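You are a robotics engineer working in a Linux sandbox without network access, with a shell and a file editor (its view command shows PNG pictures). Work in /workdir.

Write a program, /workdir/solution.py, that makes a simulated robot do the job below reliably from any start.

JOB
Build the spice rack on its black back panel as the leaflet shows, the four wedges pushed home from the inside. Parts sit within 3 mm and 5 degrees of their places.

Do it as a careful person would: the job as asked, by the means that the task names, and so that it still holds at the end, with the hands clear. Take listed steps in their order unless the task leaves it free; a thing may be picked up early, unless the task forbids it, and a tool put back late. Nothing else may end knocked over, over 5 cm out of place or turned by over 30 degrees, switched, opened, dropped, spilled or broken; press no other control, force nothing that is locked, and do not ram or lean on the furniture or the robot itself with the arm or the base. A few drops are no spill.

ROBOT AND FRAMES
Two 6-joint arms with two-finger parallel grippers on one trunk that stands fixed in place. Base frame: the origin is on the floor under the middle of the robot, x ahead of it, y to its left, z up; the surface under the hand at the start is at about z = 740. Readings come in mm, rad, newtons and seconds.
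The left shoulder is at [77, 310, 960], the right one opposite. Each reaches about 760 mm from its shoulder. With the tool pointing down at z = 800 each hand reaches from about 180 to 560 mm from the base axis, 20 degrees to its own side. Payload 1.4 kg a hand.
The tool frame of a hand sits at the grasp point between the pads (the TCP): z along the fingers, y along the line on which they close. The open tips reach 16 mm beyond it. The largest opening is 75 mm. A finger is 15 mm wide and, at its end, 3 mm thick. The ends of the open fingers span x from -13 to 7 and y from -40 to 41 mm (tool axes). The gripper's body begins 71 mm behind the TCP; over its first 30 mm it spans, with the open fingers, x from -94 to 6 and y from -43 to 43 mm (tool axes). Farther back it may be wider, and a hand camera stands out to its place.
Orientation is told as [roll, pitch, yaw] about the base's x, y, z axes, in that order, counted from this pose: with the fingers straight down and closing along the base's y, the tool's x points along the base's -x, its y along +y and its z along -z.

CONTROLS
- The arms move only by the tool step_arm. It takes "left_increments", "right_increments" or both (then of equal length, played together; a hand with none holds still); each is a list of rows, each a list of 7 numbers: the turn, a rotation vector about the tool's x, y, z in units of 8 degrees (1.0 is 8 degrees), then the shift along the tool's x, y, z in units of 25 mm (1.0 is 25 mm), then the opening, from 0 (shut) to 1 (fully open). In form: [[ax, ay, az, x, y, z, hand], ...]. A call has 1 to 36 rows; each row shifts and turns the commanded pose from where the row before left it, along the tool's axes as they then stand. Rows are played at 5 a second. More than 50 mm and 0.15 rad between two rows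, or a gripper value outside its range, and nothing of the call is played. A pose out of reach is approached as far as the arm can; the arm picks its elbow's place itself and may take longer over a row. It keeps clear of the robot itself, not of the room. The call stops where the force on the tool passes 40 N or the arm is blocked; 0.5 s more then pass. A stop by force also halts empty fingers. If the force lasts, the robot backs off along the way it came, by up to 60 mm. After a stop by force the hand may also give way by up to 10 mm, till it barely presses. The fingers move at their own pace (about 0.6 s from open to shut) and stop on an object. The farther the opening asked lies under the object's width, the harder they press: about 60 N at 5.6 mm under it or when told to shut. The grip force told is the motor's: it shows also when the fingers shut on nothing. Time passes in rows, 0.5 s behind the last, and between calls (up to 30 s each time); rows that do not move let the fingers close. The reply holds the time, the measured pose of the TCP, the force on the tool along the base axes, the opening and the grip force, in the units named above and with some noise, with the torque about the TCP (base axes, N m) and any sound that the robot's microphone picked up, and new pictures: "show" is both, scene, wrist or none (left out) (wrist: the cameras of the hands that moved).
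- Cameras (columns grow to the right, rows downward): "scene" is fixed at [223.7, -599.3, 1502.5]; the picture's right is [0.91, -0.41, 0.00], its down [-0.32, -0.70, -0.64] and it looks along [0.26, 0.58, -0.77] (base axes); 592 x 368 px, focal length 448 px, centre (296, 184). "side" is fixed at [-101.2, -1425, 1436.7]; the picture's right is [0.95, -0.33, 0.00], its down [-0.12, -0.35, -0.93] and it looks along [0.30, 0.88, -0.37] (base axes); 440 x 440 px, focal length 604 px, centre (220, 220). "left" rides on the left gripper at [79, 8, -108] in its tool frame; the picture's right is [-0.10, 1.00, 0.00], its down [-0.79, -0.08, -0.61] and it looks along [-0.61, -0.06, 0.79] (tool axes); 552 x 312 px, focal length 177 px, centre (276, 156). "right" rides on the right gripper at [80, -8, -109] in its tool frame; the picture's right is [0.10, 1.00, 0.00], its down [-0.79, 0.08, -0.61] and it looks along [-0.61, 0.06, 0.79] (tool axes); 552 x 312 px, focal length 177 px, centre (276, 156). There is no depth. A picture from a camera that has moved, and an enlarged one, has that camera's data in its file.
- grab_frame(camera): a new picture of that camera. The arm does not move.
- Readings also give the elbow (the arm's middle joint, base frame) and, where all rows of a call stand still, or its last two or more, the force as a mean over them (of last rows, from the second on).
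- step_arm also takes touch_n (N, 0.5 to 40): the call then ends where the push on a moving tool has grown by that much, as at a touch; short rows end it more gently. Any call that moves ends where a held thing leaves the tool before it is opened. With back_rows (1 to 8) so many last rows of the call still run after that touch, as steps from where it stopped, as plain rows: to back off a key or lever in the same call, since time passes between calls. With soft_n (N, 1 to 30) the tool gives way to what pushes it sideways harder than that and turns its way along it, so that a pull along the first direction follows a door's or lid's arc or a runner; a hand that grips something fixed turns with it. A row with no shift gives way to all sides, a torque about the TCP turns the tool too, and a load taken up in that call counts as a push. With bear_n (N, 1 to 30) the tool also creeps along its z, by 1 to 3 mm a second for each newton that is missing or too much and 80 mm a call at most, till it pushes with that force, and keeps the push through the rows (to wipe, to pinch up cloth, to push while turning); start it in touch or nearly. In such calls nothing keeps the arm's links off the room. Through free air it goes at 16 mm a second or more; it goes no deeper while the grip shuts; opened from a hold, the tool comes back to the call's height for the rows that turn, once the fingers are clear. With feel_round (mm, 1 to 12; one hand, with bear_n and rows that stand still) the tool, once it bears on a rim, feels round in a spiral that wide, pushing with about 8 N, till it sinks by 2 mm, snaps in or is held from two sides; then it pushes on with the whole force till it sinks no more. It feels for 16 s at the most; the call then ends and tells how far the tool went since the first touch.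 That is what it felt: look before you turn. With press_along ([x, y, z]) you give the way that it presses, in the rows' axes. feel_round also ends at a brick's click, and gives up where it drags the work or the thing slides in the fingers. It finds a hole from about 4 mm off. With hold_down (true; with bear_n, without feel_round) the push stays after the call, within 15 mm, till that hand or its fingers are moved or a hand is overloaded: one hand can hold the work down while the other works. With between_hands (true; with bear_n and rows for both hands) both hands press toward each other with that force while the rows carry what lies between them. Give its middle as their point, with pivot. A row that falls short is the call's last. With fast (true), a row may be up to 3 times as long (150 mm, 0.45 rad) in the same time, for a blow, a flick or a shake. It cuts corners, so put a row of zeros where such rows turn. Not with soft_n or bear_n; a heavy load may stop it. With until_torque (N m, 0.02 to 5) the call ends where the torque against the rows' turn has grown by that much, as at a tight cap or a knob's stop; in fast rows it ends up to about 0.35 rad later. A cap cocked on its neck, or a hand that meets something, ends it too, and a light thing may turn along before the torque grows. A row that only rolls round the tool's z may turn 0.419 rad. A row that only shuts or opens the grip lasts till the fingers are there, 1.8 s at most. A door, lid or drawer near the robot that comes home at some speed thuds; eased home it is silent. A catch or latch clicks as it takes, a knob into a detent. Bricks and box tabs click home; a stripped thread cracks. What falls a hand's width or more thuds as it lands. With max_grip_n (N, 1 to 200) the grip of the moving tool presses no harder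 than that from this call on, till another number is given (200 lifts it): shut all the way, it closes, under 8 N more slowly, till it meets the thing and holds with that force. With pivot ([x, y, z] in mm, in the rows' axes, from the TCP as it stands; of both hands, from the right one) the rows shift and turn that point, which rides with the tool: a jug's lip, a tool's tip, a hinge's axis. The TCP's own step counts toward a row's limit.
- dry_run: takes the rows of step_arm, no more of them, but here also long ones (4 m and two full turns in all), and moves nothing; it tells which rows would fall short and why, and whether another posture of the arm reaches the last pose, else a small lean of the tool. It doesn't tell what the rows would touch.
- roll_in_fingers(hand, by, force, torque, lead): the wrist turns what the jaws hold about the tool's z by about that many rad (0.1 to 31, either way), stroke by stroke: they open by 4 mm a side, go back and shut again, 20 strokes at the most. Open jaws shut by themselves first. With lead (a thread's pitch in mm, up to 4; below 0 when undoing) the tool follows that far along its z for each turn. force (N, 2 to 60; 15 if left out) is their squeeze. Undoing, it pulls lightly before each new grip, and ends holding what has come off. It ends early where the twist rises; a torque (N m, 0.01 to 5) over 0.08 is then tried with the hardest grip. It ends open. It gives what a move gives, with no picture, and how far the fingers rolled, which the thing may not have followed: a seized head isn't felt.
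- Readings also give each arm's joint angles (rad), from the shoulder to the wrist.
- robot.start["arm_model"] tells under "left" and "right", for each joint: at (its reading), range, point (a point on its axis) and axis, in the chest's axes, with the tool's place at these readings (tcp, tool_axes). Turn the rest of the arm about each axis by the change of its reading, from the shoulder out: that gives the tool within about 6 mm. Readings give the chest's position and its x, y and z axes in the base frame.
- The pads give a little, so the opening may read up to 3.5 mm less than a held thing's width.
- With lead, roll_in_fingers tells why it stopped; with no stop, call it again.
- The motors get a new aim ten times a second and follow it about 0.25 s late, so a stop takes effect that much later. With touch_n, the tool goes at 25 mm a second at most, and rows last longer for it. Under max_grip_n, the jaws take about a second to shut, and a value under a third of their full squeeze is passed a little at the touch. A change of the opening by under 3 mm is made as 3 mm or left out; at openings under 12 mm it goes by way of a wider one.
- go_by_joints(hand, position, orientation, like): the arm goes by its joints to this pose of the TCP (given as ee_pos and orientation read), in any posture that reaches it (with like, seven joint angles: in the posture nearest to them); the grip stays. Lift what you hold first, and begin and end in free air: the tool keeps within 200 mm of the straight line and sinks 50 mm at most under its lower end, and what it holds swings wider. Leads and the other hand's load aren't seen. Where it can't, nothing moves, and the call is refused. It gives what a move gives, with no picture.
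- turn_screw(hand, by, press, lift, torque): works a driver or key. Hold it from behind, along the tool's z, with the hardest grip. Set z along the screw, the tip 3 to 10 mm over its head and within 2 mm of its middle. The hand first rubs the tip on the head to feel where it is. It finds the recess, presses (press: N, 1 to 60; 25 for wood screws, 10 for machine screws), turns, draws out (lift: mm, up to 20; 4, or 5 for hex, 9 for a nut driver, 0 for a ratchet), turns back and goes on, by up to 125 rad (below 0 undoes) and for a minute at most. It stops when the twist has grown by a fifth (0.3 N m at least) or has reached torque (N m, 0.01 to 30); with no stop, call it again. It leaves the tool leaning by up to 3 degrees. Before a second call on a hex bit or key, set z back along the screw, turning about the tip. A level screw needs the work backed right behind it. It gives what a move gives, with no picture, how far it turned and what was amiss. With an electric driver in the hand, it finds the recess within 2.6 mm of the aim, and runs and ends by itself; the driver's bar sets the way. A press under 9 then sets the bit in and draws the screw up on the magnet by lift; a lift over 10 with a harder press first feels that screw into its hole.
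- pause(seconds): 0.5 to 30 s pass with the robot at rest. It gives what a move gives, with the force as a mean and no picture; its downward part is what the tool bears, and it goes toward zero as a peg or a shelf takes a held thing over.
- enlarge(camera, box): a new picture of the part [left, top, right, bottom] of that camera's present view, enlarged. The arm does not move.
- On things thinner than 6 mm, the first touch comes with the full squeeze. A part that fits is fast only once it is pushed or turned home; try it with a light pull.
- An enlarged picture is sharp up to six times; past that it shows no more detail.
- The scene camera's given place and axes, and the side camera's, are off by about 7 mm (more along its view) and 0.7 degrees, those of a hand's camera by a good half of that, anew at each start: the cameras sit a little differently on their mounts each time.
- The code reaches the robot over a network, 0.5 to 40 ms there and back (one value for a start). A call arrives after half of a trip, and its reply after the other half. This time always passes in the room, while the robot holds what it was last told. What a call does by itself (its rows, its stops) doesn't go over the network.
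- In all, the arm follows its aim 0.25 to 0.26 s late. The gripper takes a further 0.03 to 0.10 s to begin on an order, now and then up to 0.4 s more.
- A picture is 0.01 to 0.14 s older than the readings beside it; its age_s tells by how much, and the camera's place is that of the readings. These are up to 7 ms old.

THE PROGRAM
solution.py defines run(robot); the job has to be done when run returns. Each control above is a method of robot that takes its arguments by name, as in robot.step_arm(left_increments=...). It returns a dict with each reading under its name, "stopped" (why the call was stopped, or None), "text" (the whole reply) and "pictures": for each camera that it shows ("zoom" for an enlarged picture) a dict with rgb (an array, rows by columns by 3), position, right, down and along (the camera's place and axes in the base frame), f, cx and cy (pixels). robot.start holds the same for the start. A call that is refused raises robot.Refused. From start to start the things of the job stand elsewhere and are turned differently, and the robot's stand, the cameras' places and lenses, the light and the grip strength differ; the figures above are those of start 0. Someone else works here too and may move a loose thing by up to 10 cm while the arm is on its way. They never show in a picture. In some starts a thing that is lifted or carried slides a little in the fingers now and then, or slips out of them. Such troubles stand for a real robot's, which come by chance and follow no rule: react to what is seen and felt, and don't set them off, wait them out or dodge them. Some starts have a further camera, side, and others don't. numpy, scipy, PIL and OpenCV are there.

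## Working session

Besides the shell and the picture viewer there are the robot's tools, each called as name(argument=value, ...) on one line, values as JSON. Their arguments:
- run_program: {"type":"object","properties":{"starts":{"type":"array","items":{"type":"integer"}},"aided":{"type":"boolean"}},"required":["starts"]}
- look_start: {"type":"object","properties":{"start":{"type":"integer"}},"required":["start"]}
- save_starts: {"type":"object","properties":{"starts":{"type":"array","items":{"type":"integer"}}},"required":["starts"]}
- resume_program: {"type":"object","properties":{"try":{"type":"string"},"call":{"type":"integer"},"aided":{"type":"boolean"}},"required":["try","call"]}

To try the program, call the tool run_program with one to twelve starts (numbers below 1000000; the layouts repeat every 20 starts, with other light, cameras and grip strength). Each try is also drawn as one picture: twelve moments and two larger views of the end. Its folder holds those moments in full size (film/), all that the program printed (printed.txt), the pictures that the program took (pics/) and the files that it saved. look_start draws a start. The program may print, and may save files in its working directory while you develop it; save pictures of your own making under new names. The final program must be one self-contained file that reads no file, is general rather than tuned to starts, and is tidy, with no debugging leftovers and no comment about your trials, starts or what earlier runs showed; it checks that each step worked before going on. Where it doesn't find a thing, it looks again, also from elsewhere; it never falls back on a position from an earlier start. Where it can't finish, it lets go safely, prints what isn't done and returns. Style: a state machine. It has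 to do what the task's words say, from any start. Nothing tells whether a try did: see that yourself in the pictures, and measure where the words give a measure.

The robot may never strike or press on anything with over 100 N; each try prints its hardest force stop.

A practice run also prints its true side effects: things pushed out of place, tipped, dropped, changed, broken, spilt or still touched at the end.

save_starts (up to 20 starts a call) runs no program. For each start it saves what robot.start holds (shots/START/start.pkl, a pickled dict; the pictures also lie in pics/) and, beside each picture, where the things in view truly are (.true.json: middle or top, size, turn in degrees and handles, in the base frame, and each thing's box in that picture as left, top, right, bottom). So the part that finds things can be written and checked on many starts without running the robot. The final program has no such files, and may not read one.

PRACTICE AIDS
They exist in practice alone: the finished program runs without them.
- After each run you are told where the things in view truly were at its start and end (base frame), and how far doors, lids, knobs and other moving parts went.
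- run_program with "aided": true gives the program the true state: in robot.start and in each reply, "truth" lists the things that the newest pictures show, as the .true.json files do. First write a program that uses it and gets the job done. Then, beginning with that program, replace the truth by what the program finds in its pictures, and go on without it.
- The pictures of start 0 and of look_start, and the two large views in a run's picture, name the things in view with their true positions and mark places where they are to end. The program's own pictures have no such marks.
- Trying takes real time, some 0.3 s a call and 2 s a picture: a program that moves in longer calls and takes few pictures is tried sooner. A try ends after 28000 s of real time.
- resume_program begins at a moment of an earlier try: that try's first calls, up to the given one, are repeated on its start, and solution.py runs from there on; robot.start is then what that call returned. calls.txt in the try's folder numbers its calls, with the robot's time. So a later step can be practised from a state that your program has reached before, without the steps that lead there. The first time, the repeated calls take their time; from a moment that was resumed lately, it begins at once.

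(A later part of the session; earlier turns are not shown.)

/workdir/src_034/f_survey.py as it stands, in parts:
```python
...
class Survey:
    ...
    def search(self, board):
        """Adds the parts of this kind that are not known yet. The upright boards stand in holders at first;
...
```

```bash
cd /workdir; for s in 73 74 78 79 81; do echo "=== $s"; grep -n -B2 -A5 "take_hold_again\|Setback" runs/034_start$s/log.txt | cut -c1-400; done
```

```text
=== 73
39-choose 14s right rail u-30 turn0 tilt8 cost 0.9 from (589 -358|15) SLOT (0 -32|180)
40- pick_up c520 L73(0.82) L74(0.84) L75(0.87) line_up c537 TEXT c538 stopped in row 5 (right hand): the held thing left the tool; the commanded pose is now the measured one
41:Setback: the right arm was stopped: stopped in row 5 (right hand): the held thing left the tool; the commanded pose is now the measured one
42-
43- recover c538
44- survey c540 75s back(420 -36 746|-90) rail(348 240 745|-120) wedge(307 -442 751|119) wedge(439 -329 751|-17) wedge(505 335 751|35) wedge(671 273 751|-50) rail(577 -309 745|21)
45-choose 15s left rail u30 turn180 tilt8 cost 1.0 from (348 240|-120) SLOT (0 -32|180)
46: pick_up c577 L76(0.81) L77(0.00 rival+91 -rail)Setback: a rail is not where it was
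47-
48- recover c587
49- survey c589 83s back(419 -37 745|-90) wedge(306 -442 751|119) wedge(439 -330 751|-18) wedge(505 335 751|36) wedge(671 272 751|-50) rail(576 -309 746|20) rail(328 172 744|56)
50-choose 12s left rail u-30 turn0 tilt8 cost 1.2 from (328 172|56) SLOT (0 -32|0)
51- pick_up c622 L78(0.88) L79(0.84) L80(0.83) line_up c639 L81(0.97) eyes 2 mirror -1
--
73- release c906 L128(0.92 back 8.0/0.1 wedge 3.1/0.2) off 3.2
74-choose 1s left wedge u-18 turn180 tilt8 cost 1.0 from (388 80|89) SLOT (-101 -32|180)
75: take_hold_again c911 L129(0.95) L130(0.92) L131(0.97 wedge 0.4/2.1) L132(1.00)
76- insert1 c926 push[2.6 -0.1 0.4] L133(1.00 back 3.4/0.2)[-2.5 0.9 0.6] Fz5 ->1 push[1.6 2.0 0.4][1.3 -0.6 0.3][2.1 1.1 -0.2] L134(1.00)[0.1 0.8 0.5] Fz6 ->2
77- release c934 L135(0.98 back 3.4/0.1 -side) off 1.5
78-choose 8s left wedge u-18 turn0 tilt16 cost 4.9 from (505 335|36) to (304 -200|-60)
79- pick_up c939 L136(0.97) L137(0.91) L138(1.00) put_down c954 L139(-1.00) td(1.7 1N) td(4.3 9N) L140(0.91)
80-choose 2s right wedge u-18 turn180 tilt8 cost 1.5 from (304 -200|-60) SLOT (101 58|0)
--
93- inspect c1087 L166(0.99) off 1.0 0.9 0.8 0.4 0.1 0.9 0.9 0.3 0.4 2.8 0.8 L167(0.96) off 0.4 0.4 0.5 0.5 0.3 0.9 0.5 0.2 0.3 2.1 0.6
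94-choose 0s left wedge u-18 turn180 tilt8 cost 0.9 from (385 84|90) SLOT (-101 -32|180)
95: take_hold_again c1102 L168(0.92) L169(0.93) L170(0.94 wedge 0.7/1.8) L171(0.93)
96- insert1 c1117 push[2.7 -0.6 0.2] L172(0.97 back 2.5/0.3)[-1.2 0.2 0.9] Fz5 ->2
97- release c1120 L173(0.95) off 0.9
98-choose 0s
99- inspect c1125 L174(0.97) off 0.6 0.7 0.7 0.9 0.4 0.9 0.8 0.9 0.7 1.0 0.4 L175(0.98) off 0.4 0.5 0.6 0.6 0.4 0.5 0.5 0.8 0.6 1.1 0.5
100- finish c1140The spice rack is built.
=== 74
40- release c504 L71(0.99) off 1.0
41-choose 4s right rail u-30 turn0 tilt16 cost 2.3 from (260 -290|96) SLOT (0 58|180)
42: pick_up c510 L72(0.00 -rail)Setback: a rail is not where it was
43-
44- recover c515
45- survey c517 83s back(418 -24 746|-89) wedge(271 -119 751|41) wedge(323 354 751|131) wedge(345 -322 751|-32) wedge(641 319 751|134) rail(268 -341 744|97)
46-choose 3s right rail u30 turn180 tilt16 cost 2.2 from (268 -341|97) SLOT (0 58|0)
47- pick_up c556 L73(0.88) L74(0.85) L75(0.84) line_up c570 L76(0.96) eyes 2 mirror 1
=== 78
4- pick_up c41 L1(0.92) L2(0.94) L3(0.90) put_down c58 L4(0.99) td(0.4 -0N) td(3.4 17N) L5(0.96)
5-choose 5s right rail u-30 turn0 tilt8 cost 4.6 from (323 -261|88) to (300 -396|-90)
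6: pick_up c69 L6(0.00 -rail)Setback: a rail is not where it was
7-
8- recover c74
9- survey c76 92s back(510 -72 746|-91) rail(352 192 745|-120) shelf(501 -265 776|0) shelf(501 -320 776|0) side(501 105 795|0) side(500 160 795|0) divider(500 215 776|0) wedge(428 -235 751|166) wedge(475 281 751|-75) wedge(679 206 751|-9) wedge(421 -420 751|-160) rail(275 -313 744|83)
10-choose 10s right rail u-30 turn0 tilt0 cost 4.4 from (275 -313|83) to (312 -384|-90)
11- pick_up c109 L7(0.68) L8(0.96) L9(0.86) put_down c122 L10(0.86 f 2.7/0.3) td(0.6 1N) td(3.2 15N) td(5.5 29N) L11(0.94)
--
41- release c507 L67(0.98) off 0.7
42-choose 9s right rail u-30 turn0 tilt0 cost 1.0 from (312 -384|-90) SLOT (0 -32|180)
43: pick_up c516 L68(0.84) L69(0.88) L70(0.00 -rail)Setback: a rail is not where it was
44-
45- recover c531
46- survey c533 79s back(394 -82 746|-90) rail(352 192 744|-120) wedge(427 -235 751|165) wedge(475 281 751|-75) wedge(679 207 751|-8) wedge(421 -419 751|-159) rail(311 -384 744|90)
47-choose 4s right rail u30 turn180 tilt8 cost 1.1 from (311 -384|90) SLOT (0 -32|0)
48- pick_up c568 L71(0.99) L72(0.99) L73(0.90) line_up c582 L74(0.98) eyes 2 mirror 1
--
78-choose 1s left wedge u-18 turn180 tilt16 cost 3.5 from (360 108|-150) SLOT (-101 58|180)
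79- pick_up c916 L134(0.99 rival+13) L135(1.00) L136(1.00) line_up c931 L137(0.43) eyes 1 mirror 1 feel_bed c937 td(-2.6 -1N) td(4.1 1N) L138(0.73 rival+12) trim 1.3
80: insert0 c943 home*3 L140(0.73)[-34.9 -2.4 0.9] Fz0 push[-28.2 -1.2 1.6][-26.7 2.2 1.4][-23.6 2.1 2.1][-15.3 0.6 0.8] L141(0.00 -wedge)Setback: a wedge cannot be made out in the fingers
81-
82- recover c956
83- set_aside c956 L142(0.72) L143(0.68) put_down c962 L144(1.00) td(1.4 2N) td(3.6 15N) L145(0.99)
84- recover c974
85- survey c974 63s back(394 -82 746|-90) wedge(361 121 751|-150)
=== 79
36- release c465 L64(0.99) off 0.3
37-choose 16s right rail u-30 turn0 tilt8 cost 1.0 from (308 -336|-90) SLOT (0 -32|180)
38: pick_up c474 L65(0.98) L66(0.00 -rail)Setback: a rail is not where it was
39-
40- recover c482
41- survey c484 64s back(408 -36 746|-91) rail(575 338 745|-180) wedge(347 278 751|-7) wedge(408 322 751|-71) wedge(474 -374 751|100) wedge(523 -356 751|-27) rail(370 -336 744|90)
42-choose 15s right rail u30 turn180 tilt8 cost 1.1 from (370 -336|90) SLOT (0 -32|0)
43- pick_up c521 L67(0.98) L68(0.98) L69(0.93) line_up c535 L70(0.96) eyes 2 mirror 1
=== 81
5-choose 18s right rail u-30 turn0 tilt8 cost 6.2 from (297 80|91) to (284 -380|-90)
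6- pick_up c70 L6(0.86) L7(0.84) L8(0.80) put_down c89 TEXT c90 stopped in row 4 (right hand): the held thing left the tool; the commanded pose is now the measured one
7:Setback: the right arm was stopped: stopped in row 4 (right hand): the held thing left the tool; the commanded pose is now the measured one
8-
9- recover c90
10- survey c92 118s back(519 -74 746|-112) rail(529 290 745|-180) shelf(500 -320 776|-0) shelf(500 -265 776|-0) side(500 105 795|-0) side(500 160 795|-0) divider(500 215 776|0) wedge(374 225 751|-143) wedge(342 -377 751|-168) wedge(438 -394 751|-156) wedge(696 181 751|-16) rail(285 59 745|88)
11-choose 6s right rail u-30 turn0 tilt0 cost 6.5 from (285 59|88) to (284 -360|90)
12- pick_up c130 L9(0.71) L10(0.85) L11(0.89) put_down c148 L12(1.00 f 3.7/0.4) td(-1.0 1N) td(2.6 14N) td(4.5 24N) L13(0.88)
```

```bash
cd /workdir; cat src/a_geom.py src/d_plan.py
```

```text
import collections
import contextlib
import itertools

import cv2
import numpy as np
from scipy.spatial import ConvexHull
from scipy.spatial.transform import Rotation

# ---------------------------------------------------------------- poses


def rot(axis, degrees):
    """Pose that turns about the x, y or z axis."""
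    return pose(R=Rotation.from_euler(axis, degrees, degrees=True).as_matrix())


def shift(x=0.0, y=0.0, z=0.0):
    return pose([x, y, z])


def pose(p=(0.0, 0.0, 0.0), R=np.eye(3)):
    T = np.eye(4)
    T[:3, :3], T[:3, 3] = R, p
    return T


def squared(R):
    """The rotation nearest to a rounded one."""
    return Rotation.from_matrix(R).as_matrix()


def inv(T):
    return pose(-T[:3, :3].T @ T[:3, 3], T[:3, :3].T)


def apply(T, points):
    return np.asarray(points, float) @ T[:3, :3].T + T[:3, 3]


def turn_of(R):
    return cv2.Rodrigues(np.ascontiguousarray(R[:3, :3]))[0].ravel()


def from_turn(v):
    return cv2.Rodrigues(np.asarray(v, float))[0]


def from_vector(v):
    """Pose from a shift and a rotation vector."""
    return pose(v[:3], from_turn(v[3:]))


def to_vector(T):
    return np.r_[T[:3, 3], Rotation.from_matrix(T[:3, :3]).as_rotvec()]


def adjoint(T):
    """Carries a small shift and turn from the frame at pose T into the frame that T is given in."""
    R = T[:3, :3]
    return np.block([[R, np.cross(np.eye(3), T[:3, 3]) @ R], [np.zeros((3, 3)), R]])


def yaw_of(T):
    return np.degrees(np.arctan2(T[1, 0], T[0, 0]))


def wrap(degrees):
    return (degrees + 180.0) % 360.0 - 180.0


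def spread(mm, degrees):
    """Covariance of a pose from standard deviations along and about its own axes."""
    return np.diag(np.r_[np.broadcast_to(mm, 3), np.radians(np.broadcast_to(degrees, 3))] ** 2 + 1e-12)


def levelled(T, z):
    """The pose stood upright at a height."""
    return shift(T[0, 3], T[1, 3], z) @ rot("z", yaw_of(T))


class Setback(Exception):
    """A step did not work; the job has to look at how things stand now."""


class OutOfReach(Setback):
    """An arm fell short of a pose that it was sent to."""


DOWN = rot("y", 180)

# ---------------------------------------------------------------- the kit

BENCH_Z = 740.0
BENCH, PLY, NAVY, BIRCH, WHITE, OAK, WALNUT, UNKNOWN = range(8)


def box(u0, u1, v0, v1):
    return [(u0, v0), (u1, v0), (u1, v1), (u0, v1)]


def rounded(half_u, half_v, r):
    points = []
    for k, (su, sv) in enumerate([(1, 1), (-1, 1), (-1, -1), (1, -1)]):
        for a in np.radians(90 * k + np.linspace(0, 90, 4)):
            points.append((su * (half_u - r) + r * np.cos(a), sv * (half_v - r) + r * np.sin(a)))
    return points


def notch(u, width, mouth, floor, bevel, way):
    """Outline of a slot with a bevelled mouth, for an outline that runs along u in the given way."""
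    half, inward = way * width / 2, np.sign(floor - mouth) * bevel
    return [(u - half - way * bevel, mouth), (u - half, mouth + inward), (u - half, floor),
            (u + half, floor), (u + half, mouth + inward), (u + half + way * bevel, mouth)]


def tongue(u, width, root, tip, bevel, way):
    """Outline of a tab or tenon with a bevelled tip."""
    half, back = way * width / 2, np.sign(root - tip) * bevel
    return [(u - half, root), (u - half, tip + back), (u - half + way * bevel, tip),
            (u + half - way * bevel, tip), (u + half, tip + back), (u + half, root)]


class Board:
    """A flat cut-out. Its frame sits in the middle of its bounding box, x along its length;
    an upright board has its thickness along y, a lying one along z."""

    def __init__(self, outline, holes, thickness, upright, face, rim=PLY):
        loops = [np.array(outline, float)] + [np.array(h, float)[::-1] for h in holes]
        low, high = loops[0].min(0), loops[0].max(0)
        self.loops = [loop - (low + high) / 2 for loop in loops]
        self.half = np.r_[(high - low) / 2, thickness / 2]
        self.plane = rot("x", 90) if upright else np.eye(4)
        self.size = np.abs(self.plane[:3, :3] @ self.half) * 2
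        self.face, self.rim = face, rim
        self.start = np.vstack(self.loops)
        self.run = np.vstack([np.roll(loop, -1, 0) - loop for loop in self.loops])
        self.edges = self._edges()
        runs = self.edges[:, 1] - self.edges[:, 0]
        self.crosswise = np.abs(runs[:, 0]) < 0.7 * np.linalg.norm(runs, axis=1)
        self.skin = self._skin(max(self.size) / 30 + 1.5)

    def _edges(self):
        """Rows of (start, end, outward direction) for every convex edge."""
        edges, w = [], self.half[2]
        for loop in self.loops:
            for before, a, b in zip(np.roll(loop, 1, 0), loop, np.roll(loop, -1, 0)):
                t0, t1 = (a - before) / np.hypot(*(a - before)), (b - a) / np.hypot(*(b - a))
                for side in (-1, 1):
                    edges.append([[*a, side * w], [*b, side * w], [t1[1], -t1[0], side]])
                if t0[0] * t1[1] - t0[1] * t1[0] > 0.3:
                    edges.append([[*a, -w], [*a, w], [t0[1] + t1[1], -t0[0] - t1[0], 0]])
        return np.array(edges) @ self.plane[:3, :3].T

    def _skin(self, pitch):
        """Points all over the surface."""
        on_rim = [a + run * s for a, run in zip(self.start, self.run)
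                  for s in np.linspace(0, 1, int(2 * np.hypot(*run) / pitch) + 1, endpoint=False)]
        grid = np.stack(np.meshgrid(*[np.arange(-h + pitch / 2, h, pitch) for h in self.half[:2]]), -1).reshape(-1, 2)
        flat = np.vstack([on_rim, grid[self.contains(grid)]])
        return apply(self.plane, np.vstack([np.c_[flat, np.full(len(flat), w)] for w in (-self.half[2], self.half[2])]))

    def corners(self):
        return np.array([[a, b, c] for a in (-1, 1) for b in (-1, 1) for c in (-1, 1)]) * self.size / 2

    def contains(self, uv):
        rise = uv[:, 1:2] - self.start[:, 1]
        along = rise / np.where(self.run[:, 1] == 0, 1e-12, self.run[:, 1])
        crossed = (along >= 0) & (along < 1) & (self.start[:, 0] + along * self.run[:, 0] > uv[:, 0:1])
        return crossed.sum(1) % 2 == 1

    def cast(self, T, origin, rays):
        """Where rays from one origin first meet the board at pose T: ray parameter and material."""
        back = inv(T @ self.plane)
        o, d = apply(back, origin), rays @ back[:3, :3].T + 1e-12
        t0, t1 = (-self.half - o) / d, (self.half - o) / d
        near = np.flatnonzero(np.maximum(np.minimum(t0, t1).max(1), 0) <= np.maximum(t0, t1).min(1))
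        hit, material = np.full(len(rays), np.inf), np.full(len(rays), self.rim)
        if len(near):
            d, cap = d[near], np.minimum(t0, t1)[near, 2]
            cap = np.where((cap > 0) & self.contains(o[:2] + cap[:, None] * d[:, :2]), cap, np.inf)
            gap = self.start - o[:2]
            det = d[:, :1] * self.run[:, 1] - d[:, 1:2] * self.run[:, 0] + 1e-12
            t = (gap[:, 0] * self.run[:, 1] - gap[:, 1] * self.run[:, 0]) / det
            s = (gap[:, 0] * d[:, 1:2] - gap[:, 1] * d[:, :1]) / det
            on_wall = (t > 0) & (s >= 0) & (s <= 1) & (np.abs(o[2] + t * d[:, 2:]) <= self.half[2])
            wall = np.where(on_wall, t, np.inf).min(1)
            hit[near] = np.minimum(cap, wall)
            material[near] = np.where(cap <= wall, self.face, self.rim)
        return hit, material


SIDE_X, SHELF_Y, RAIL_Y = 100.0, (-75.0, 15.0), (-32.0, 58.0)
TABS = ((-40.0, 40.0), (57.0, 24.0))

BACK = Board(rounded(130, 100, 8),
             [box(x - 6.3, x + 6.3, y - w / 2 - 0.3, y + w / 2 + 0.3) for x in (-SIDE_X, SIDE_X) for y, w in TABS],
             12, False, NAVY)
SIDE = Board([(-95, 11.5)] + tongue(*TABS[0], 11.5, 0, 1, 1) + tongue(*TABS[1], 11.5, 0, 1, 1)
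             + [(95, 11.5), (95, 59.5), (91.5, 68), (83, 71.5)]
             + tongue(RAIL_Y[1], 22, 71.5, 98, 3, -1) + notch(SHELF_Y[1], 9.6, 71.5, 41.3, 1.5, -1)
             + tongue(RAIL_Y[0], 22, 71.5, 98, 3, -1) + notch(SHELF_Y[0], 9.6, 71.5, 41.3, 1.5, -1) + [(-95, 71.5)],
             [box(y - 4.8, y + 4.8, 80.2, 88.8) for y in RAIL_Y], 12, True, BIRCH)
SHELF = Board([(-122, 0)] + notch(-SIDE_X, 12.6, 0, 30.2, 1.5, 1) + notch(SIDE_X, 12.6, 0, 30.2, 1.5, 1)
              + [(122, 0), (122, 56), (118, 60)] + notch(0, 9.6, 60, 29.8, 1.5, -1) + [(-118, 60), (-122, 56)],
              [], 9, True, WHITE)
DIVIDER = Board([(-61, 0)] + notch(-45, 9.6, 0, 30.2, 1.5, 1) + notch(45, 9.6, 0, 30.2, 1.5, 1)
                + [(61, 0), (61, 56), (57, 60), (-57, 60), (-61, 56)], [], 9, True, NAVY)
RAIL = Board(rounded(127, 17, 6), [box(x - 6.3, x + 6.3, -11.3, 11.3) for x in (-SIDE_X, SIDE_X)], 9, False, OAK)
WEDGE = Board([(-23, 0), (22, 0), (23, 1), (23, 5.5), (6.5, 8), (-7, 8), (-7, 19), (-10, 22), (-20, 22), (-23, 19)],
              [], 9, True, WALNUT)
CLEAT = Board(box(-36, 36, 0, 22), [], 8, True, OAK, OAK)
PLATE = Board(box(-74, 74, -22, 22), [], 6, False, OAK, OAK)
LEAFLET = Board(box(-210, 210, 0, 297), [], 20, True, WHITE, WHITE)
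FIXTURES = (CLEAT, PLATE, LEAFLET)
NAMES = {BACK: "back panel", SIDE: "side panel", SHELF: "shelf", DIVIDER: "divider", RAIL: "rail", WEDGE: "wedge"}


# ---------------------------------------------------------------- grasps and free space

class Grasp:
    """A way to hold a part: the tool's pose in the part's frame, the width between the pads, and its drawback.
    With a slew or a lean the hand comes at an angle, and the closing fingers turn the part into line."""

    def __init__(self, tip, turn, tilt, slew, lean, width, air, cost):
        def tool(heading, roll):
            corner = 5.7 * abs(np.sin(np.radians(tilt)))
            return shift(*tip) @ shift(z=corner) @ rot("z", heading) @ rot("x", roll) @ rot("y", -tilt) @ DOWN @ shift(-1, 0, -TIP)

        self.tool, self.approach = tool(turn, 0), tool(turn + slew, lean)
        self.width, self.opening = width, width + 2 * air + 30 * abs(np.tan(np.radians(slew)))
        self.slew, self.cost = slew, cost + ((tilt - 5) / 22) ** 2


def grasps(spots, width, air, turns=(0, 180), tilts=(-20, -10, 0, 8, 16, 24, 32, 38, 44), slews=(0,), leans=(0,)):
    """Grasps with the fingertips at each of the spots, given as (x, y, z, drawback)."""
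    return [Grasp(spot[:3], *angles, width, air, spot[3]) for spot, *angles in itertools.product(spots, turns, tilts, slews, leans)]


def grasps_from_either_end(spots, width, air):
    """Grasps at spots given as (distance from the middle toward the hand's camera, z, drawback)."""
    return [grasp for turn, way in ((0, -1), (180, 1))
            for grasp in grasps([(way * x, 0, z, cost) for x, z, cost in spots], width, air, [turn])]


# Long parts are best held so that the hand's camera sees their near end.
GRASPS = {
    BACK: grasps([(x, TABS[0][0], -2.5, 0) for x in (-118.15, 118.15)], 23.7, 4.5, (90, -90), (-10, 0, 10, 20, 30)),
    SIDE: grasps_from_either_end([(-25, -12, 1.5), (0, -12, 0.4), (20, -12, 0), (45, -12, 1.2)], 12, 9),
    SHELF: grasps_from_either_end([(-22, 0, 3), (48, -4, 0), (65, -4, 1.2)], 9, 9),
    DIVIDER: grasps_from_either_end([(x, z, (x / 20) ** 2 + z / 15) for x in (-12, 0, 12) for z in (0, 10)], 9, 9),
    RAIL: (grasps_from_either_end([(-30, -3.5, 3), (0, -3.5, 1.2), (30, -3.5, 0), (55, -3.5, 1.5)], 34, 9)
           + grasps([(x, 0, -3.5, 6) for x in (-80, 80)], 34, 7, tilts=(0, 16))
           + grasps([(x, 0, -1.2, 10) for x in (-60, 0, 60)], 34, 6, tilts=(0, 16), leans=(-6, 6))),
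    WEDGE: (grasps([(-18, 0, -7.5, 0), (-4, 0, -9, 1.5)], 9, 8) + grasps([(-18, 0, -7.5, 0)], 9, 8, [180], (4, 12))
            + grasps([(0, 0, -9, 9)], 46, 7, (90, -90))
            + grasps([(-15, 0, -7.5, 0.5)], 9, 8, tilts=(24, 32, 38, 44), slews=(-48, -32, -16, 16, 32, 48))
            + grasps([(-15, 0, -2, 5)], 9, 7, tilts=(0, 16, 32), leans=(-20, -10, 10, 20))),
}
HOVER, LIFT = shift(z=-55), shift(z=35)


class Obstacles:
    """Things that the gripper, and what it carries, must keep off."""

    ENOUGH = 15.0

    def __init__(self, things, points=np.zeros((0, 3))):
        self.points = np.vstack([points] + [apply(t.world, t.board.skin) for t in things])

    def plus(self, board, T):
        return Obstacles([Node(T, None, board)], self.points)

    def around(self, T, radius=330):
        return Obstacles([], self.points[np.linalg.norm(self.points - T[:3, 3], axis=1) < radius])

    def clearance(self, tool, width, load=None):
        """How much more room there is than the least that is needed, in millimetres."""
        local = apply(inv(tool), self.points)
        near = local[(np.abs(local - [0, 0, -105]) < [125, 85, 145]).all(1)]
        folded = np.c_[near[:, 0], np.abs(near[:, 1]) - width / 2, near[:, 2]]
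        tests = [(s, folded, [0, width / 2, 0]) for s in FINGER] + [(s, near, 0) for s in (PALM, CAMERA, WRIST)]
        room = self.ENOUGH
        for solid, points, offset in tests + ([(load, local, 0)] if load else []):
            corners = solid.corners + offset
            lowest = apply(tool, corners if solid is load else np.vstack([corners, corners * [1, -1, 1]]))[:, 2].min()
            above_bench = lowest - BENCH_Z - solid.margin if solid is not FINGER[0] else 5 * (lowest - BENCH_Z - 0.3)
            room = min(room, above_bench, solid.distance(points).min(initial=np.inf) - solid.margin)
        return room

    def room_for(self, board, T):
        """Distance from the board's bounding box to the nearest thing that reaches above its foot."""
        local = apply(inv(T), self.points)
        local = local[local[:, 2] > 1.5 - board.size[2] / 2]
        return (np.abs(local) - board.size / 2)[:, :2].max(1).min(initial=np.inf)


def posture_cost(margin):
    return np.where(margin > 0.06, (0.22 / (np.maximum(margin, 0) + 0.05)) ** 2, np.inf)


def reach(hands, board, poses, costs):
    """For each of the board's poses, the least total of the given costs and the posture's, over hands and grasps."""
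    best = np.full(len(poses), np.inf)
    for hand, row in zip(hands, costs):
        useful = [k for k in np.argsort(row)[:24] if np.isfinite(row[k])]
        if useful and len(poses):
            tools = np.array(poses)[:, None] @ np.array([GRASPS[board][k].tool for k in useful])
            margin = hand.postures(tools.reshape(-1, 4, 4))[1].reshape(len(poses), -1)
            best = np.minimum(best, (posture_cost(margin) + row[useful]).min(1))
    return best


def access(hands, board, T, obstacles, costs=0.0, entry=None):
    """Adds to the costs, for each hand and grasp, that of taking the board from pose T or, given the entry pose,
    of bringing it there; with the coming and going of the open fingers. Infinite where that cannot be done."""
    choices, obstacles = GRASPS[board], obstacles.around(T)
    with_board = obstacles.plus(board, T)
    held = np.array([g.approach if entry is None else g.tool for g in choices])
    tools = np.stack([T @ held, T @ held @ HOVER, (LIFT @ T if entry is None else entry) @ held, T @ held @ shift(z=-25)], 1)
    openings = np.repeat([g.opening for g in choices], 3)
    costs = costs + np.array([posture_cost(hand.postures(tools[:, :3].reshape(-1, 4, 4), openings)[1].reshape(-1, 3).min(1))
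                              for hand in hands])
    for k in np.flatnonzero(np.isfinite(costs).any(0)):
        grasp = choices[k]
        room = min([obstacles.clearance(tool, grasp.width) for tool in tools[k, [0, 2]]]
                   + [with_board.clearance(tool, grasp.opening) for tool in tools[k, [0, 1, 3]]])
        squeeze = 2 / (1 + room) if room >= 0 else 2 - 8 * room if room > -1 else np.inf
        costs[:, k] += grasp.cost / 2 + squeeze + (entry is None) * (grasp.slew / 25) ** 2
    return costs


def stopover(hands, board, spots, taking, placing, now, later):
    """The best of the spots, given as (pose, drawback), for putting a board down between two grasps.
    Returns the cost of both moves, the costs of the first for each hand and grasp, and the pose."""
    poses, drawbacks = [T for T, _ in spots], np.array([drawback for _, drawback in spots])
    bounds = reach(hands, board, poses, taking) + reach(hands, board, poses, placing) + drawbacks
    best = (np.inf, None, None)
    for tried, k in enumerate(np.argsort(bounds)[:60]):
        if bounds[k] + 0.1 * tried + 0.5 >= best[0]:
            break
        second = access(hands, board, poses[k], later, placing).min() + drawbacks[k]
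        if second + taking.min() < best[0]:
            first = access(hands, board, poses[k], now, taking, LIFT @ poses[k])
            if first.min() + second < best[0]:
                best = (first.min() + second, first, poses[k])
    return best


def raised(q, share):
    """A posture on the way from q to the arm being drawn in and up."""
    return q + share * (np.array([q[0], 0.15, 1.6, 1.3, np.pi / 2, q[5]]) - q)


def find_route(hand, goal, obstacles, load, detour):
    """Postures, one for each row of a move, that lead to the goal posture with room to spare.
    On the way the arm is drawn in and up by at least the share that the detour gives."""
    width = max(hand.width, hand.opening)
    ends = [hand.pose_at(q) for q in (hand.q, goal)]
    end_room = [obstacles.clearance(T, width, load) for T in ends]
    best = None
    for shares in sorted(itertools.product([s for s in (0, 0.2, 0.4, 0.7, 1.0) if s >= detour], repeat=2), key=sum):
        stops = [hand.q, raised(hand.q, shares[0]), raised(goal, shares[1]), goal]
        fine = np.vstack([a + np.linspace(0, 1, 61)[1:, None] * (b - a) for a, b in zip(stops, stops[1:])])
        tools = hand.pose_at(np.vstack([hand.q, fine]))
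        turns = Rotation.from_matrix(tools[:-1, :3, :3].swapaxes(1, 2) @ tools[1:, :3, :3]).magnitude()
        effort = np.cumsum(np.maximum(np.linalg.norm(np.diff(tools[:, :3, 3], axis=0), axis=1) / 36, turns / 0.11) + 1e-9)
        rows = int(np.ceil(effort[-1])) + 1
        ease = np.arange(1, 3 * rows + 1) / (3 * rows)
        route = np.stack([np.interp(ease * effort[-1], effort, joint) for joint in fine.T], 1)
        arm_room = hand.room_at(route, width)
        lack = max(0.0, min(15, arm_room[0], arm_room[-1]) - 2 - arm_room.min())
        for T in hand.pose_at(route):
            need = min([12.0] + [room + 0.3 * gap(T, end)[0] - 1.5 for room, end in zip(end_room, ends)])
            lack = max(lack, need - obstacles.clearance(T, width, load))
            if best is not None and lack >= best[0]:
                break
        if best is None or lack < best[0]:
            best = (lack, route[2::3])
        if lack <= 0:
            break
    return best[1]


def viewpoint(watcher, worker, tools, points, facing, things, obstacles):
    """The best pose from which a hand sees the points along the facing direction while the other hand is at the
    tool poses, or None."""
    middle, mount = points.mean(0), watcher.camera.local
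    poses = np.array([shift(*middle) @ rot("z", bearing) @ shift(-distance, 0, height) @ rot("z", heading) @ DOWN @ shift(*-mount[:3, 3])
                      for bearing in range(-160, 161, 16) for distance, height in ((150, 190), (190, 200), (240, 220), (300, 260))
                      for heading in (-60, -40, 0, 40, 60)])
    eyes = (poses @ mount)[:, :3, 3]
    sights = points - eyes[:, None]
    lengths = np.linalg.norm(sights, axis=2)
    in_camera = sights @ (poses @ mount)[:, :3, :3]
    framed = (np.abs(in_camera[..., :2]) < in_camera[..., 2:] * [1.25, 0.6]).all(2)
    worth = framed * (0.35 + np.abs(sights @ facing) / lengths) * 250 / lengths
    postures, margins = watcher.postures(poses, 75)
    busy = [worker.linkage.spheres(q) for q in worker.postures(tools)[0]]
    best = (0.0, None)
    for k in np.argsort(-worth.sum(1)):
        if worth[k].sum() <= best[0]:
            break
        centres, radii = watcher.linkage.spheres(postures[k], 75)
        apart = min((np.linalg.norm(centres[:, None] - c, axis=2) - radii[:, None] - r).min() for c, r in busy)
        if margins[k] < 0.2 or apart < 30 or obstacles.clearance(poses[k], 75) < obstacles.ENOUGH:
            continue
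        clear = (1 - cast(things, eyes[k], sights[k])[0]) * lengths[k] < 15
        for i, sight in enumerate(sights[k]):
            ray = Obstacles([], eyes[k] + np.linspace(0.2, 0.95, 30)[:, None] * sight)
            clear[i] &= ray.clearance(poses[k], 75) > 2 and ray.clearance(tools[0], worker.width) > 0
        best = max(best, (worth[k] @ clear, poses[k]), key=lambda b: b[0])
    return best[1]


class BenchMap:
    """A grid over the bench that tells where it is known to be bare."""

    PITCH = 4.0
    CORNER = np.array([120.0, -600.0])
    SHAPE = (180, 300)

    def __init__(self):
        self.cells = np.indices(self.SHAPE).transpose(1, 2, 0) * self.PITCH + self.CORNER
        self.bare = np.zeros(self.SHAPE, bool)

    def under(self, board, T, margin=0.0):
        """The cells under the board's bounding box."""
        outline = apply(T, board.corners() + margin * np.sign(board.corners()))[:, :2]
        mask = np.zeros(self.SHAPE, np.uint8)
        hull = cv2.convexHull(np.rint((outline - self.CORNER)[:, ::-1] / self.PITCH * 8).astype(np.int32))
        return cv2.fillConvexPoly(mask, hull, 1, shift=3) > 0

    def under_any(self, things, margin=0.0):
        return np.any([self.under(t.board, t.world, margin) for t in things] + [np.zeros(self.SHAPE, bool)], axis=0)

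    def spots(self, board, taken, patch=20):
        """For each patch of the bench and each heading, the roomiest pose for the board, and its drawback."""
        free = self.bare & ~self.under_any(taken)
        room = cv2.distanceTransform(free.astype(np.uint8), cv2.DIST_L2, 3) * self.PITCH
        half = int(board.size[0] / 2 / self.PITCH) + 3
        offsets = np.indices((2 * half + 1,) * 2).transpose(1, 2, 0) * self.PITCH - half * self.PITCH
        found = []
        for yaw in range(0, 360, 30 if board is WEDGE else 15):
            footprint = (np.abs(offsets @ rot("z", yaw)[:2, :2]) <= board.size[:2] / 2 + 1).all(-1)
            least = cv2.erode(room, footprint.astype(np.uint8), borderValue=0)
            for i, j in itertools.product(*[range(0, n, patch) for n in self.SHAPE]):
                part = least[i:i + patch, j:j + patch].clip(0, 45)
                if part.max() >= 14:
                    centre = self.cells[i:, j:][np.unravel_index(part.argmax(), part.shape)]
                    found.append((shift(*centre, BENCH_Z + board.size[2] / 2) @ rot("z", yaw), (22 / part.max()) ** 2))
        return found
```

```bash
cd /workdir; python3 - <<'E'
import re,glob
for f in sorted(glob.glob('runs/03[0-4]_start*/log.txt')):
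    txt=open(f).read()
    n=0
    for blk in txt.split('\nchoose')[1:]:
        m=re.match(r' \d+s (\w+) (\w+) (u\S+ turn\S+ tilt\S+)',blk)
        if not m: continue
        n+=1
        kind=m.group(2)
        ev=[]
        for L in re.finditer(r'L(\d+)\(([^)]*)\)',blk):
            mm=re.search(kind+r' ([\d.]+)/([\d.]+)',L.group(2))
            pre=blk[:L.start()]
            st=re.findall(r'(pick_up|line_up|put_down|insert\d|release|feel_bed|back_off)',pre)
            if mm and (float(mm.group(1))>3.5 or float(mm.group(2))>4) and st and st[-1] not in('pick_up','release'): ev.append(st[-1]+':L'+L.group(1)+'('+L.group(2)+')')
        if 'held thing left' in blk: ev.append('OUT')
        if ev: print(f[5:16],n,m.group(1),kind,m.group(3),ev)
E
grep -l "held thing left" runs/*/printed.txt runs/*/log.txt; sed -n 672,680p runs/034_start77/calls.txt | cut -c1-600
```

```text
032_start60 11 right rail u-30 turn0 tilt16 ['line_up:L77(0.47 rival+15 rail 9.3/0.8)', 'insert1:L84(0.62 rival+56 rail 4.7/2.8 -shelf)', 'insert1:L85(0.53 rival+32 rail 5.3/2.9 -shelf)']
032_start61 14 right rail u-55 turn0 tilt8 ['line_up:L90(0.89 rival+476 rail 18.9/5.8)']
032_start62 11 right rail u-30 turn0 tilt8 ['insert1:L75(0.91 rail 1.8/4.4)']
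032_start63 10 left wedge u-18 turn180 tilt8 ['line_up:L80(0.50 wedge 6.7/1.3 -shelf)', 'put_down:L82(0.84 wedge 3.6/1.0)', 'put_down:L83(0.62 rival+54 wedge 6.7/1.8)']
032_start63 11 left wedge u-18 turn180 tilt0 ['line_up:L86(0.93 rival+19 wedge 14.3/4.4 -shelf)', 'insert0:L97(0.85 rival+29 wedge 5.7/12.9)', 'put_down:L102(0.81 rival+18 wedge 15.0/4.6)']
032_start63 12 left wedge u-18 turn180 tilt16 ['feel_bed:L107(0.70 rival+27 wedge 15.6/1.1 -shelf -rail)']
032_start64 11 right rail u-30 turn0 tilt8 ['insert0:L84(0.41 rival+118 rail 9.2/3.6)', 'insert0:L85(0.43 rival+202 rail 6.3/4.9)', 'back_off:L86(0.84 rival+365 rail 18.5/0.4)']
032_start67 8 right rail u-30 turn0 tilt8 ['insert1:L65(0.82 rival+16 rail 1.4/4.2)', 'insert1:L68(0.79 rail 2.1/4.7)']
032_start68 2 right rail u-30 turn0 tilt32 ['OUT']
032_start70 6 right rail u-30 turn0 tilt8 ['insert1:L51(0.78 rival+20 rail 1.9/4.4)']
034_start73 8 right shelf u-48 turn0 tilt8 ['line_up:L54(0.97 shelf 4.9/4.7)']
034_start73 10 right rail u-30 turn0 tilt8 ['OUT']
034_start74 4 left side u-20 turn0 tilt24 ['line_up:L23(0.97 rival+872 side 20.9/0.5)']
034_start74 7 left divider u0 turn0 tilt8 ['line_up:L54(0.97 divider 7.7/1.3)']
034_start75 3 left side u-20 turn0 tilt8 ['line_up:L15(0.99 side 4.0/3.3)']
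034_start75 6 right shelf u-48 turn0 tilt8 ['line_up:L43(0.98 shelf 5.1/3.2)']
034_start77 4 right shelf u-48 turn0 tilt8 ['line_up:L27(1.00 rival+661 shelf 22.3/0.3)']
034_start77 11 left wedge u-18 turn180 tilt12 ['OUT']
034_start78 8 right shelf u-48 turn0 tilt8 ['line_up:L49(0.99 shelf 6.2/2.9)']
034_start78 9 left divider u0 turn0 tilt16 ['line_up:L59(1.00 divider 5.5/0.4)']
034_start81 2 right rail u-30 turn0 tilt8 ['OUT']
034_start81 9 left divider u0 turn0 tilt16 ['line_up:L64(1.00 divider 6.4/0.9)']
034_start82 10 left divider u0 turn0 tilt16 ['line_up:L72(0.96 divider 5.0/1.3)']
034_start83 7 right rail u-30 turn0 tilt8 ['insert1:L68(0.85 rail 2.2/4.3)']
runs/017_start0/printed.txt
runs/032_start68/printed.txt
runs/034_start73/printed.txt
runs/034_start81/printed.txt
runs/032_start68/log.txt
runs/034_start73/log.txt
runs/034_start77/log.txt
runs/034_start81/log.txt
672 578.8 s step_arm
673 579.9 s step_arm
674 579.9 s grab_frame
675 580.0 s enlarge
676 581.4 s step_arm
677 583.9 s step_arm
678 585.0 s step_arm
679 586.5 s step_arm
680 589.8 s step_arm
```

```bash
cd /workdir; cat relook.py t18.py show.py; cat src/b_fit.py
```

```text
from devrun import *
import io
def load_look(f):
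    buf,pics=pickle.load(open(f,'rb'));W,shots,targets,slips,cl=restore(io.BytesIO(buf))
    pics=list(pics);M.Hand.enlarged=lambda h,box:pics.pop(0)
    return W,shots,targets,[lambda c=c:c for c in cl],slips
from relook import *
k=int(sys.argv[1]);fs=sorted(glob.glob('runs/032_start*/L/*.pkl'),key=lambda f:tuple(map(int,re.findall(r'\d+',f))))[k::2]
for f in fs:
    s,n=re.search(r'start(\d+)/L/(\d+)',f).groups();old=re.search(r' L%s\(([^)]*)\)'%n,open(f'runs/032_start{s}/log.txt').read())
    W,shots,targets,cl,slips=load_look(f);main=list(slips or targets)[0];T0=main.world
    turns=(0,180) if main.board is WEDGE and main.parent is None and len(targets)==1 else (0,)
    try: seen=W.study(shots,targets,cl,slips,turns)
    except IndexError: continue
    print(s,n,name(main),'held' if main.parent and not main.parent.board else '-','%.2f'%seen.get(main,0),'moved %.0f/%.0f'%gap(T0,main.world),'drop',[name(t) for t in targets if t not in seen],'| old',old and old.group(1),flush=True)
from dev import *
d=glob.glob(f'/workdir/runs/{sys.argv[1]}*')[0];ims=[];raw='-r' in sys.argv;k=2 if '-2' in sys.argv else 1
for n in [a for a in sys.argv[2:] if a[0]!='-']:
    im=np.array(Image.open(f'{d}/L/{n}.jpg'));t=[im[y:y+312,x:x+552][::-1,::-1].copy() for y in range(0,im.shape[0],312) for x in range(0,im.shape[1],552)]
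    t=[cv2.resize(x,None,fx=k,fy=k,interpolation=cv2.INTER_CUBIC) for x in t if x.any()];cv2.putText(t[0],n,(3,14),0,.5,(255,255,0),1);ims+=t
grid(ims,3 if k==1 else 2)


# ---------------------------------------------------------------- fitting boards to pictures

# Log brightness and log red-to-blue ratio of each material, and how much light and shade vary them.
LOOK = np.array([[4.6, -0.5], [5.0, 0.25], [3.7, -0.45], [5.0, 0.3], [5.1, 0.0], [4.5, 0.85], [3.9, 0.8], [4.5, 0.0]])
LOOK_SPREAD = np.array([[0.3, 0.12], [0.45, 0.15], [0.45, 0.2], [0.35, 0.12], [0.35, 0.1], [0.3, 0.25],
                        [0.35, 0.3], [1.0, 0.5]])


class Node:
    """A frame that hangs on another one, or on the robot's base."""

    def __init__(self, local, parent=None, board=None):
        self.local, self.parent, self.board = local, parent, board

    @property
    def world(self):
        return self.local if self.parent is None else self.parent.world @ self.local

    def chain(self):
        return [self] + ([] if self.parent is None else self.parent.chain())

    def attach(self, parent):
        self.local = self.world if parent is None else inv(parent.world) @ self.world
        self.parent = parent

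    def move(self, step):
        self.local = self.local @ from_vector(step)


class Numbers:
    """Six unknown numbers that are not a pose."""

    def __init__(self, value=(0.0,) * 6):
        self.value = np.array(value, float)

    def move(self, step):
        self.value = self.value + step


class Belief:
    """Joint covariance of everything that is uncertain. What is not listed here counts as exact."""

    def __init__(self):
        self.nodes, self.cov = [], np.zeros((0, 0))

    def _rows(self, nodes):
        return np.array([6 * self.nodes.index(n) + k for n in nodes for k in range(6)], int)

    def of(self, *nodes):
        return self.cov[np.ix_(self._rows(nodes), self._rows(nodes))]

    def forget(self, node):
        if node in self.nodes:
            rows = self._rows([node])
            self.cov = np.delete(np.delete(self.cov, rows, 0), rows, 1)
            self.nodes.remove(node)

    def put(self, node, cov, sources=()):
        """Makes the node's error a fresh noise plus the errors of the sources times their gains."""
        gain = np.zeros((6, len(self.cov)))
        for source, matrix in sources:
            gain[:, self._rows([source])] += matrix
        cross = gain @ self.cov
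        self.cov = np.block([[self.cov, cross.T], [cross, cross @ gain.T + cov]])
        self.nodes.append(node)
        if self.nodes.count(node) > 1:
            self.forget(node)

    def widen(self, node, cov):
        self.put(node, cov, [(node, np.eye(6))] if node in self.nodes else [])

    def become(self, other):
        self.nodes, self.cov = list(other.nodes), other.cov.copy()
        return self

    def absorb(self, fit):
        """Takes over a fit's result, and lets everything that is correlated with its nodes follow."""
        before = self.of(*fit.nodes)
        gain = np.linalg.solve(before, self.cov[self._rows(fit.nodes)]).T
        for node, step in zip(self.nodes, (gain @ fit.drift()).reshape(-1, 6)):
            if node not in fit.nodes:
                node.move(step)
        self.cov = self.cov - gain @ (before - fit.cov) @ gain.T
        self.cov = (self.cov + self.cov.T) / 2


class View:
    """A picture and the node of the camera that took it (x right, y down, z along the view)."""

    def __init__(self, picture, camera):
        self.camera = camera
        self.f, self.centre = picture["f"], np.array([picture["cx"], picture["cy"]]) - 0.5
        self.rgb = np.asarray(picture["rgb"])
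        self.size = np.array(self.rgb.shape[1::-1])
        self.smooth = cv2.GaussianBlur(self.rgb.astype(np.float32), (0, 0), 0.7)
        self.hidden = np.zeros(self.rgb.shape[:2], np.uint8)

    def hide(self, solids, border):
        """Marks what lies behind convex solids, given by their corners, as not to be looked at."""
        for corners in solids:
            corners = corners[apply(inv(self.camera.world), corners)[:, 2] > 5]
            if len(corners) < 3:
                continue
            hull = cv2.convexHull(np.clip(self.project(corners), -20000, 20000).astype(np.int32))
            cv2.fillConvexPoly(self.hidden, hull, 1)
            cv2.polylines(self.hidden, [hull], True, 1, int(2 * border) + 1)

    def box_round(self, points, most=4.0):
        """A box of the picture that holds the points, for enlarging by at most that factor."""
        pixels = np.clip(self.project(points), 0, self.size)
        half = np.clip(((np.ptp(pixels, axis=0) + 10) / self.size).max(), 1 / most, 1) * self.size / 2
        centre = np.clip((pixels.min(0) + pixels.max(0)) / 2, half, self.size - half)
        return np.r_[centre - half, centre + half].round().astype(int).tolist()

    def project(self, points):
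        p = apply(inv(self.camera.world), points)
        return self.centre + self.f * p[..., :2] / np.maximum(p[..., 2:], 1e-3)

    def rays(self, pixels):
        flat = (pixels - self.centre) / self.f
        return np.c_[flat, np.ones(len(flat))] @ self.camera.world[:3, :3].T

    def shows(self, pixels, margin=3):
        inside = ((pixels > margin) & (pixels < self.size - 1 - margin)).all(-1)
        at = np.clip(np.rint(pixels), 0, self.size - 1).astype(int)
        return inside & (self.hidden[at[..., 1], at[..., 0]] == 0)

    def colours_at(self, points):
        pixels = self.project(points)
        return self.smooth[tuple(np.rint(pixels[self.shows(pixels), ::-1]).astype(int).T)]

    def sample(self, pixels):
        pixels = pixels.astype(np.float32)
        return cv2.remap(self.smooth, pixels[..., 0], pixels[..., 1], cv2.INTER_LINEAR,
                         borderMode=cv2.BORDER_REPLICATE)


def colour(rgb):
    """Log brightness and log red-to-blue ratio."""
    return np.stack([np.log(rgb.mean(-1) + 15), np.log((rgb[..., 0] + 15) / (rgb[..., 2] + 15))], -1)


def cast(things, origin, rays):
    """First thing or bench that each ray meets: ray parameter and material."""
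    down = rays[:, 2] < -1e-6
    hit = np.where(down, (BENCH_Z - origin[2]) / np.where(down, rays[:, 2], -1), np.inf)
    material = np.where(down, BENCH, UNKNOWN)
    for thing in things:
        t, m = thing.board.cast(thing.world, origin, rays)
        material, hit = np.where(t < hit, m, material), np.minimum(t, hit)
    return hit, material


def edge_points(view, thing, things, spacing):
    """Points on the thing's visible edges: place, pixel, normal in the picture, materials at both sides, edge."""
    camera = view.camera.world
    to_camera = inv(camera) @ thing.world
    edges = thing.board.edges
    a, b = apply(to_camera, edges[:, 0]), apply(to_camera, edges[:, 1])
    index = np.flatnonzero(np.maximum(a[:, 2], b[:, 2]) > 25)
    a, b = a[index], b[index]
    for p, q in ((a, b), (b, a)):
        cut = p[:, 2] < 20
        p[cut] += (q[cut] - p[cut]) * ((20 - p[cut, 2]) / (q[cut, 2] - p[cut, 2]))[:, None]
    run = view.f * (b[:, :2] / b[:, 2:] - a[:, :2] / a[:, 2:])
    length = np.hypot(*run.T) + 1e-9
    count = np.where(length > 3.5, np.clip(np.rint(length / spacing), 1, 400), 0).astype(int)
    which = np.repeat(np.arange(len(a)), count)
    s = ((np.arange(len(which)) - np.repeat(np.cumsum(count) - count, count) + 0.5) / count[which])[:, None]
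    wa, wb = (1 - s) / a[which, 2:], s / b[which, 2:]
    points = apply(camera, (a[which] * wa + b[which] * wb) / (wa + wb))
    pixels = view.project(points)
    keep = view.shows(pixels)
    which, points, pixels = which[keep], points[keep], pixels[keep]
    sight = points + 0.05 * edges[index[which], 2] @ thing.world[:3, :3].T - camera[:3, 3]
    keep = (1 - cast(things, camera[:3, 3], sight)[0]) * np.linalg.norm(sight, axis=1) < 0.8
    which, points, pixels = which[keep], points[keep], pixels[keep]
    normals = run[which] @ np.array([[0, 1], [-1, 0]]) / length[which, None]
    beside = view.rays(np.vstack([pixels - 1.5 * normals, pixels + 1.5 * normals]))
    materials = cast(things, camera[:3, 3], beside)[1].reshape(2, -1).T
    return points, pixels, normals, materials, index[which]


def edge_candidates(view, pixels, normals, materials, reach, most=5):
    """The best colour steps along each normal: their offsets in pixels, their weights, and how sharp they are."""
    span = int(np.ceil(reach.max())) + 4
    offsets = np.arange(-span, span + 1.0)
    line = pixels[:, None] + offsets[:, None] * normals[:, None]
    across = normals[:, None, ::-1] * [1, -1]
    rgb = sum(view.sample(line + k * across) for k in (-1.5, 0, 1.5)) / 3
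    slope = np.zeros(rgb.shape[:2])
    slope[:, 1:-1] = np.linalg.norm(rgb[:, 2:] - rgb[:, :-2], axis=2)
    left, mid, right = slope[:, 2:-4], slope[:, 3:-3], slope[:, 4:-2]
    tone = colour(rgb)
    step = (tone[:, 5:-1] + tone[:, 6:] - tone[:, :-6] - tone[:, 1:-5]) / 2
    expected = LOOK[materials[:, 1]] - LOOK[materials[:, 0]]
    variance = (LOOK_SPREAD[materials] ** 2).sum(1) + (0.3 * expected) ** 2
    agreement = np.exp(-0.5 * ((step - 0.85 * expected[:, None]) ** 2 / variance[:, None]).sum(2))
    contrast = mid / (rgb[:, 3:-3].mean(2) + 40)
    sharp = contrast ** 2 / (contrast ** 2 + 0.16 ** 2) * view.shows(line[:, 3:-3], 2)
    sharp *= (mid > left) & (mid >= right) & (np.abs(offsets[3:-3]) <= reach[:, None] + 1)
    weight = sharp * (0.03 + agreement)
    place = np.where(sharp > 0, offsets[3:-3] + 0.5 * (left - right) / np.minimum(left - 2 * mid + right, -1e-6), 0.0)
    best = np.argsort(-weight, axis=1)[:, :most]
    return [np.take_along_axis(column, best, 1) for column in (place, weight, sharp)]


class Fit:
    """Moves cameras and things within their covariances until the boards' edges lie on the pictures' edges."""

    OUTLIER = 0.04
    NOISE = 0.55

    def __init__(self, belief, targets, things, views):
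        self.targets, self.things = list(targets), list(dict.fromkeys(list(targets) + list(things)))
        chains = [n for end in self.targets + [v.camera for v in views] for n in end.chain()]
        self.nodes = [n for n in dict.fromkeys(chains) if n in belief.nodes]
        self.prior = self.result = [n.local.copy() for n in self.nodes]
        self.cov = belief.of(*self.nodes)
        self.information = np.linalg.inv(self.cov)
        self.found, self.count, self.score = {}, {}, 0.0

    def drift(self):
        return np.concatenate([to_vector(inv(T) @ n.local) for T, n in zip(self.prior, self.nodes)])

    def outline(self, view, thing, spacing):
        return edge_points(view, thing, self.things, spacing)

    def _jacobian(self, view, thing, points, normals):
        camera = view.camera.world
        p = apply(inv(camera), points)
        pull = np.c_[normals, -(normals * p[:, :2]).sum(1) / p[:, 2]] * (view.f / p[:, 2:]) @ camera[:3, :3].T
        J = np.zeros((len(points), 6 * len(self.nodes)))
        for k, node in enumerate(self.nodes):
            sign = (node in thing.chain()) - (node in view.camera.chain())
            if sign:
                T = node.world
                J[:, 6 * k:6 * k + 3] = sign * pull @ T[:3, :3]
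                J[:, 6 * k + 3:6 * k + 6] = sign * np.cross(points - T[:3, 3], pull) @ T[:3, :3]
        return J

    def _measure(self, views, spacing, reach):
        rows = []
        for view in views:
            for number, thing in enumerate(self.targets):
                points, pixels, normals, materials, edge = self.outline(view, thing, spacing)
                if len(points):
                    J = self._jacobian(view, thing, points, normals)
                    doubt = np.sqrt(((J @ self.cov) * J).sum(1))
                    steps = edge_candidates(view, pixels, normals, materials, np.clip(3 * doubt, 3, reach))
                    share = 1 / np.sqrt(1 + np.bincount(edge)[edge] * spacing / 60)
                    plain = (np.abs(np.diff(LOOK[materials], axis=1)) > 0.45).any((1, 2))
                    crosswise = thing.board.crosswise[edge] if thing.board else np.zeros_like(plain)
                    rows.append((J, *steps, share, np.where(plain, number, -1), crosswise))
        return [np.concatenate(column) for column in zip(*rows)]

    def _match(self, moved, offsets, weights, blur):
        """For each hypothesis and point: the likelihood of the edge there and the offset that it suggests."""
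        near = weights * np.exp(-0.5 * ((offsets - moved[..., None]) / blur) ** 2)
        total = near.sum(-1)
        return total, (near * offsets).sum(-1) / (total + 1e-12)

    def step(self, views, spacing=6.0, reach=30.0, tries=1):
        """One round of measuring and moving; several tries start from draws of the present uncertainty."""
        rows = self._measure(views, spacing, reach)
        self.found, self.count = dict.fromkeys(self.targets, 0.0), dict.fromkeys(self.targets, 0)
        if not rows:
            return self
        J, offsets, weights, sharp, share, owner, crosswise = rows
        drift = self.drift()
        moves = np.random.default_rng(0).standard_normal((tries, len(drift))) @ np.linalg.cholesky(self.cov).T
        moves[0] = 0
        widest = np.clip(np.median(np.sqrt(((J @ self.cov) * J).sum(1))) / (1.5 if tries > 1 else 1), 1.0, reach / 4)
        for stage, blur in enumerate(np.r_[np.geomspace(widest, self.NOISE, 9), [self.NOISE] * 3]):
            total, aim = self._match(moves @ J.T, offsets, weights, blur)
            scores = np.log1p(total / self.OUTLIER) @ share
            scores -= 0.5 * (((moves + drift) @ self.information) * (moves + drift)).sum(1)
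            kept = np.argsort(-scores)[:max(min(tries, 4), int(tries * 0.6 ** stage))]
            weight = total[kept] / (total[kept] + self.OUTLIER * 3) * share / blur ** 2
            hessian = (J.T * weight[:, None]) @ J + self.information
            gradient = (weight * aim[kept]) @ J - self.information @ drift
            moves = np.linalg.solve(hessian, gradient[..., None])[..., 0]
        for node, step in zip(self.nodes, moves[0].reshape(-1, 6)):
            node.move(step)
        self.cov, self.score = np.linalg.inv(hessian[0]), scores.max()
        on_edge = self._match(J @ moves[0], offsets, weights + 0.12 * sharp, 0.9)[0] > 0.12
        for number, thing in enumerate(self.targets):
            self._judge(thing, on_edge[owner == number], crosswise[owner == number])
        return self

    def _judge(self, thing, on_edge, crosswise):
        """Notes the share of a thing's plain edges that were found. Only its crosswise ones tell a shift along it."""
        self.count[thing], self.found[thing] = len(on_edge), on_edge.sum() / max(len(on_edge), 1)
        if crosswise.sum() >= 12:
            self.found[thing] = min(self.found[thing], on_edge[crosswise].mean() + 0.1)

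    def loosen(self, factor):
        """Widens the uncertainty again, but not beyond what it was before the fit."""
        self.cov = np.linalg.inv(self.information + (np.linalg.inv(self.cov) - self.information) / factor ** 2)
        return self

    def undo(self):
        self.result = [node.local for node in self.nodes]
        for node, T in zip(self.nodes, self.prior):
            node.local = T.copy()
        return self

    def redo(self):
        for node, T in zip(self.nodes, self.result):
            node.local = T
        return self
```

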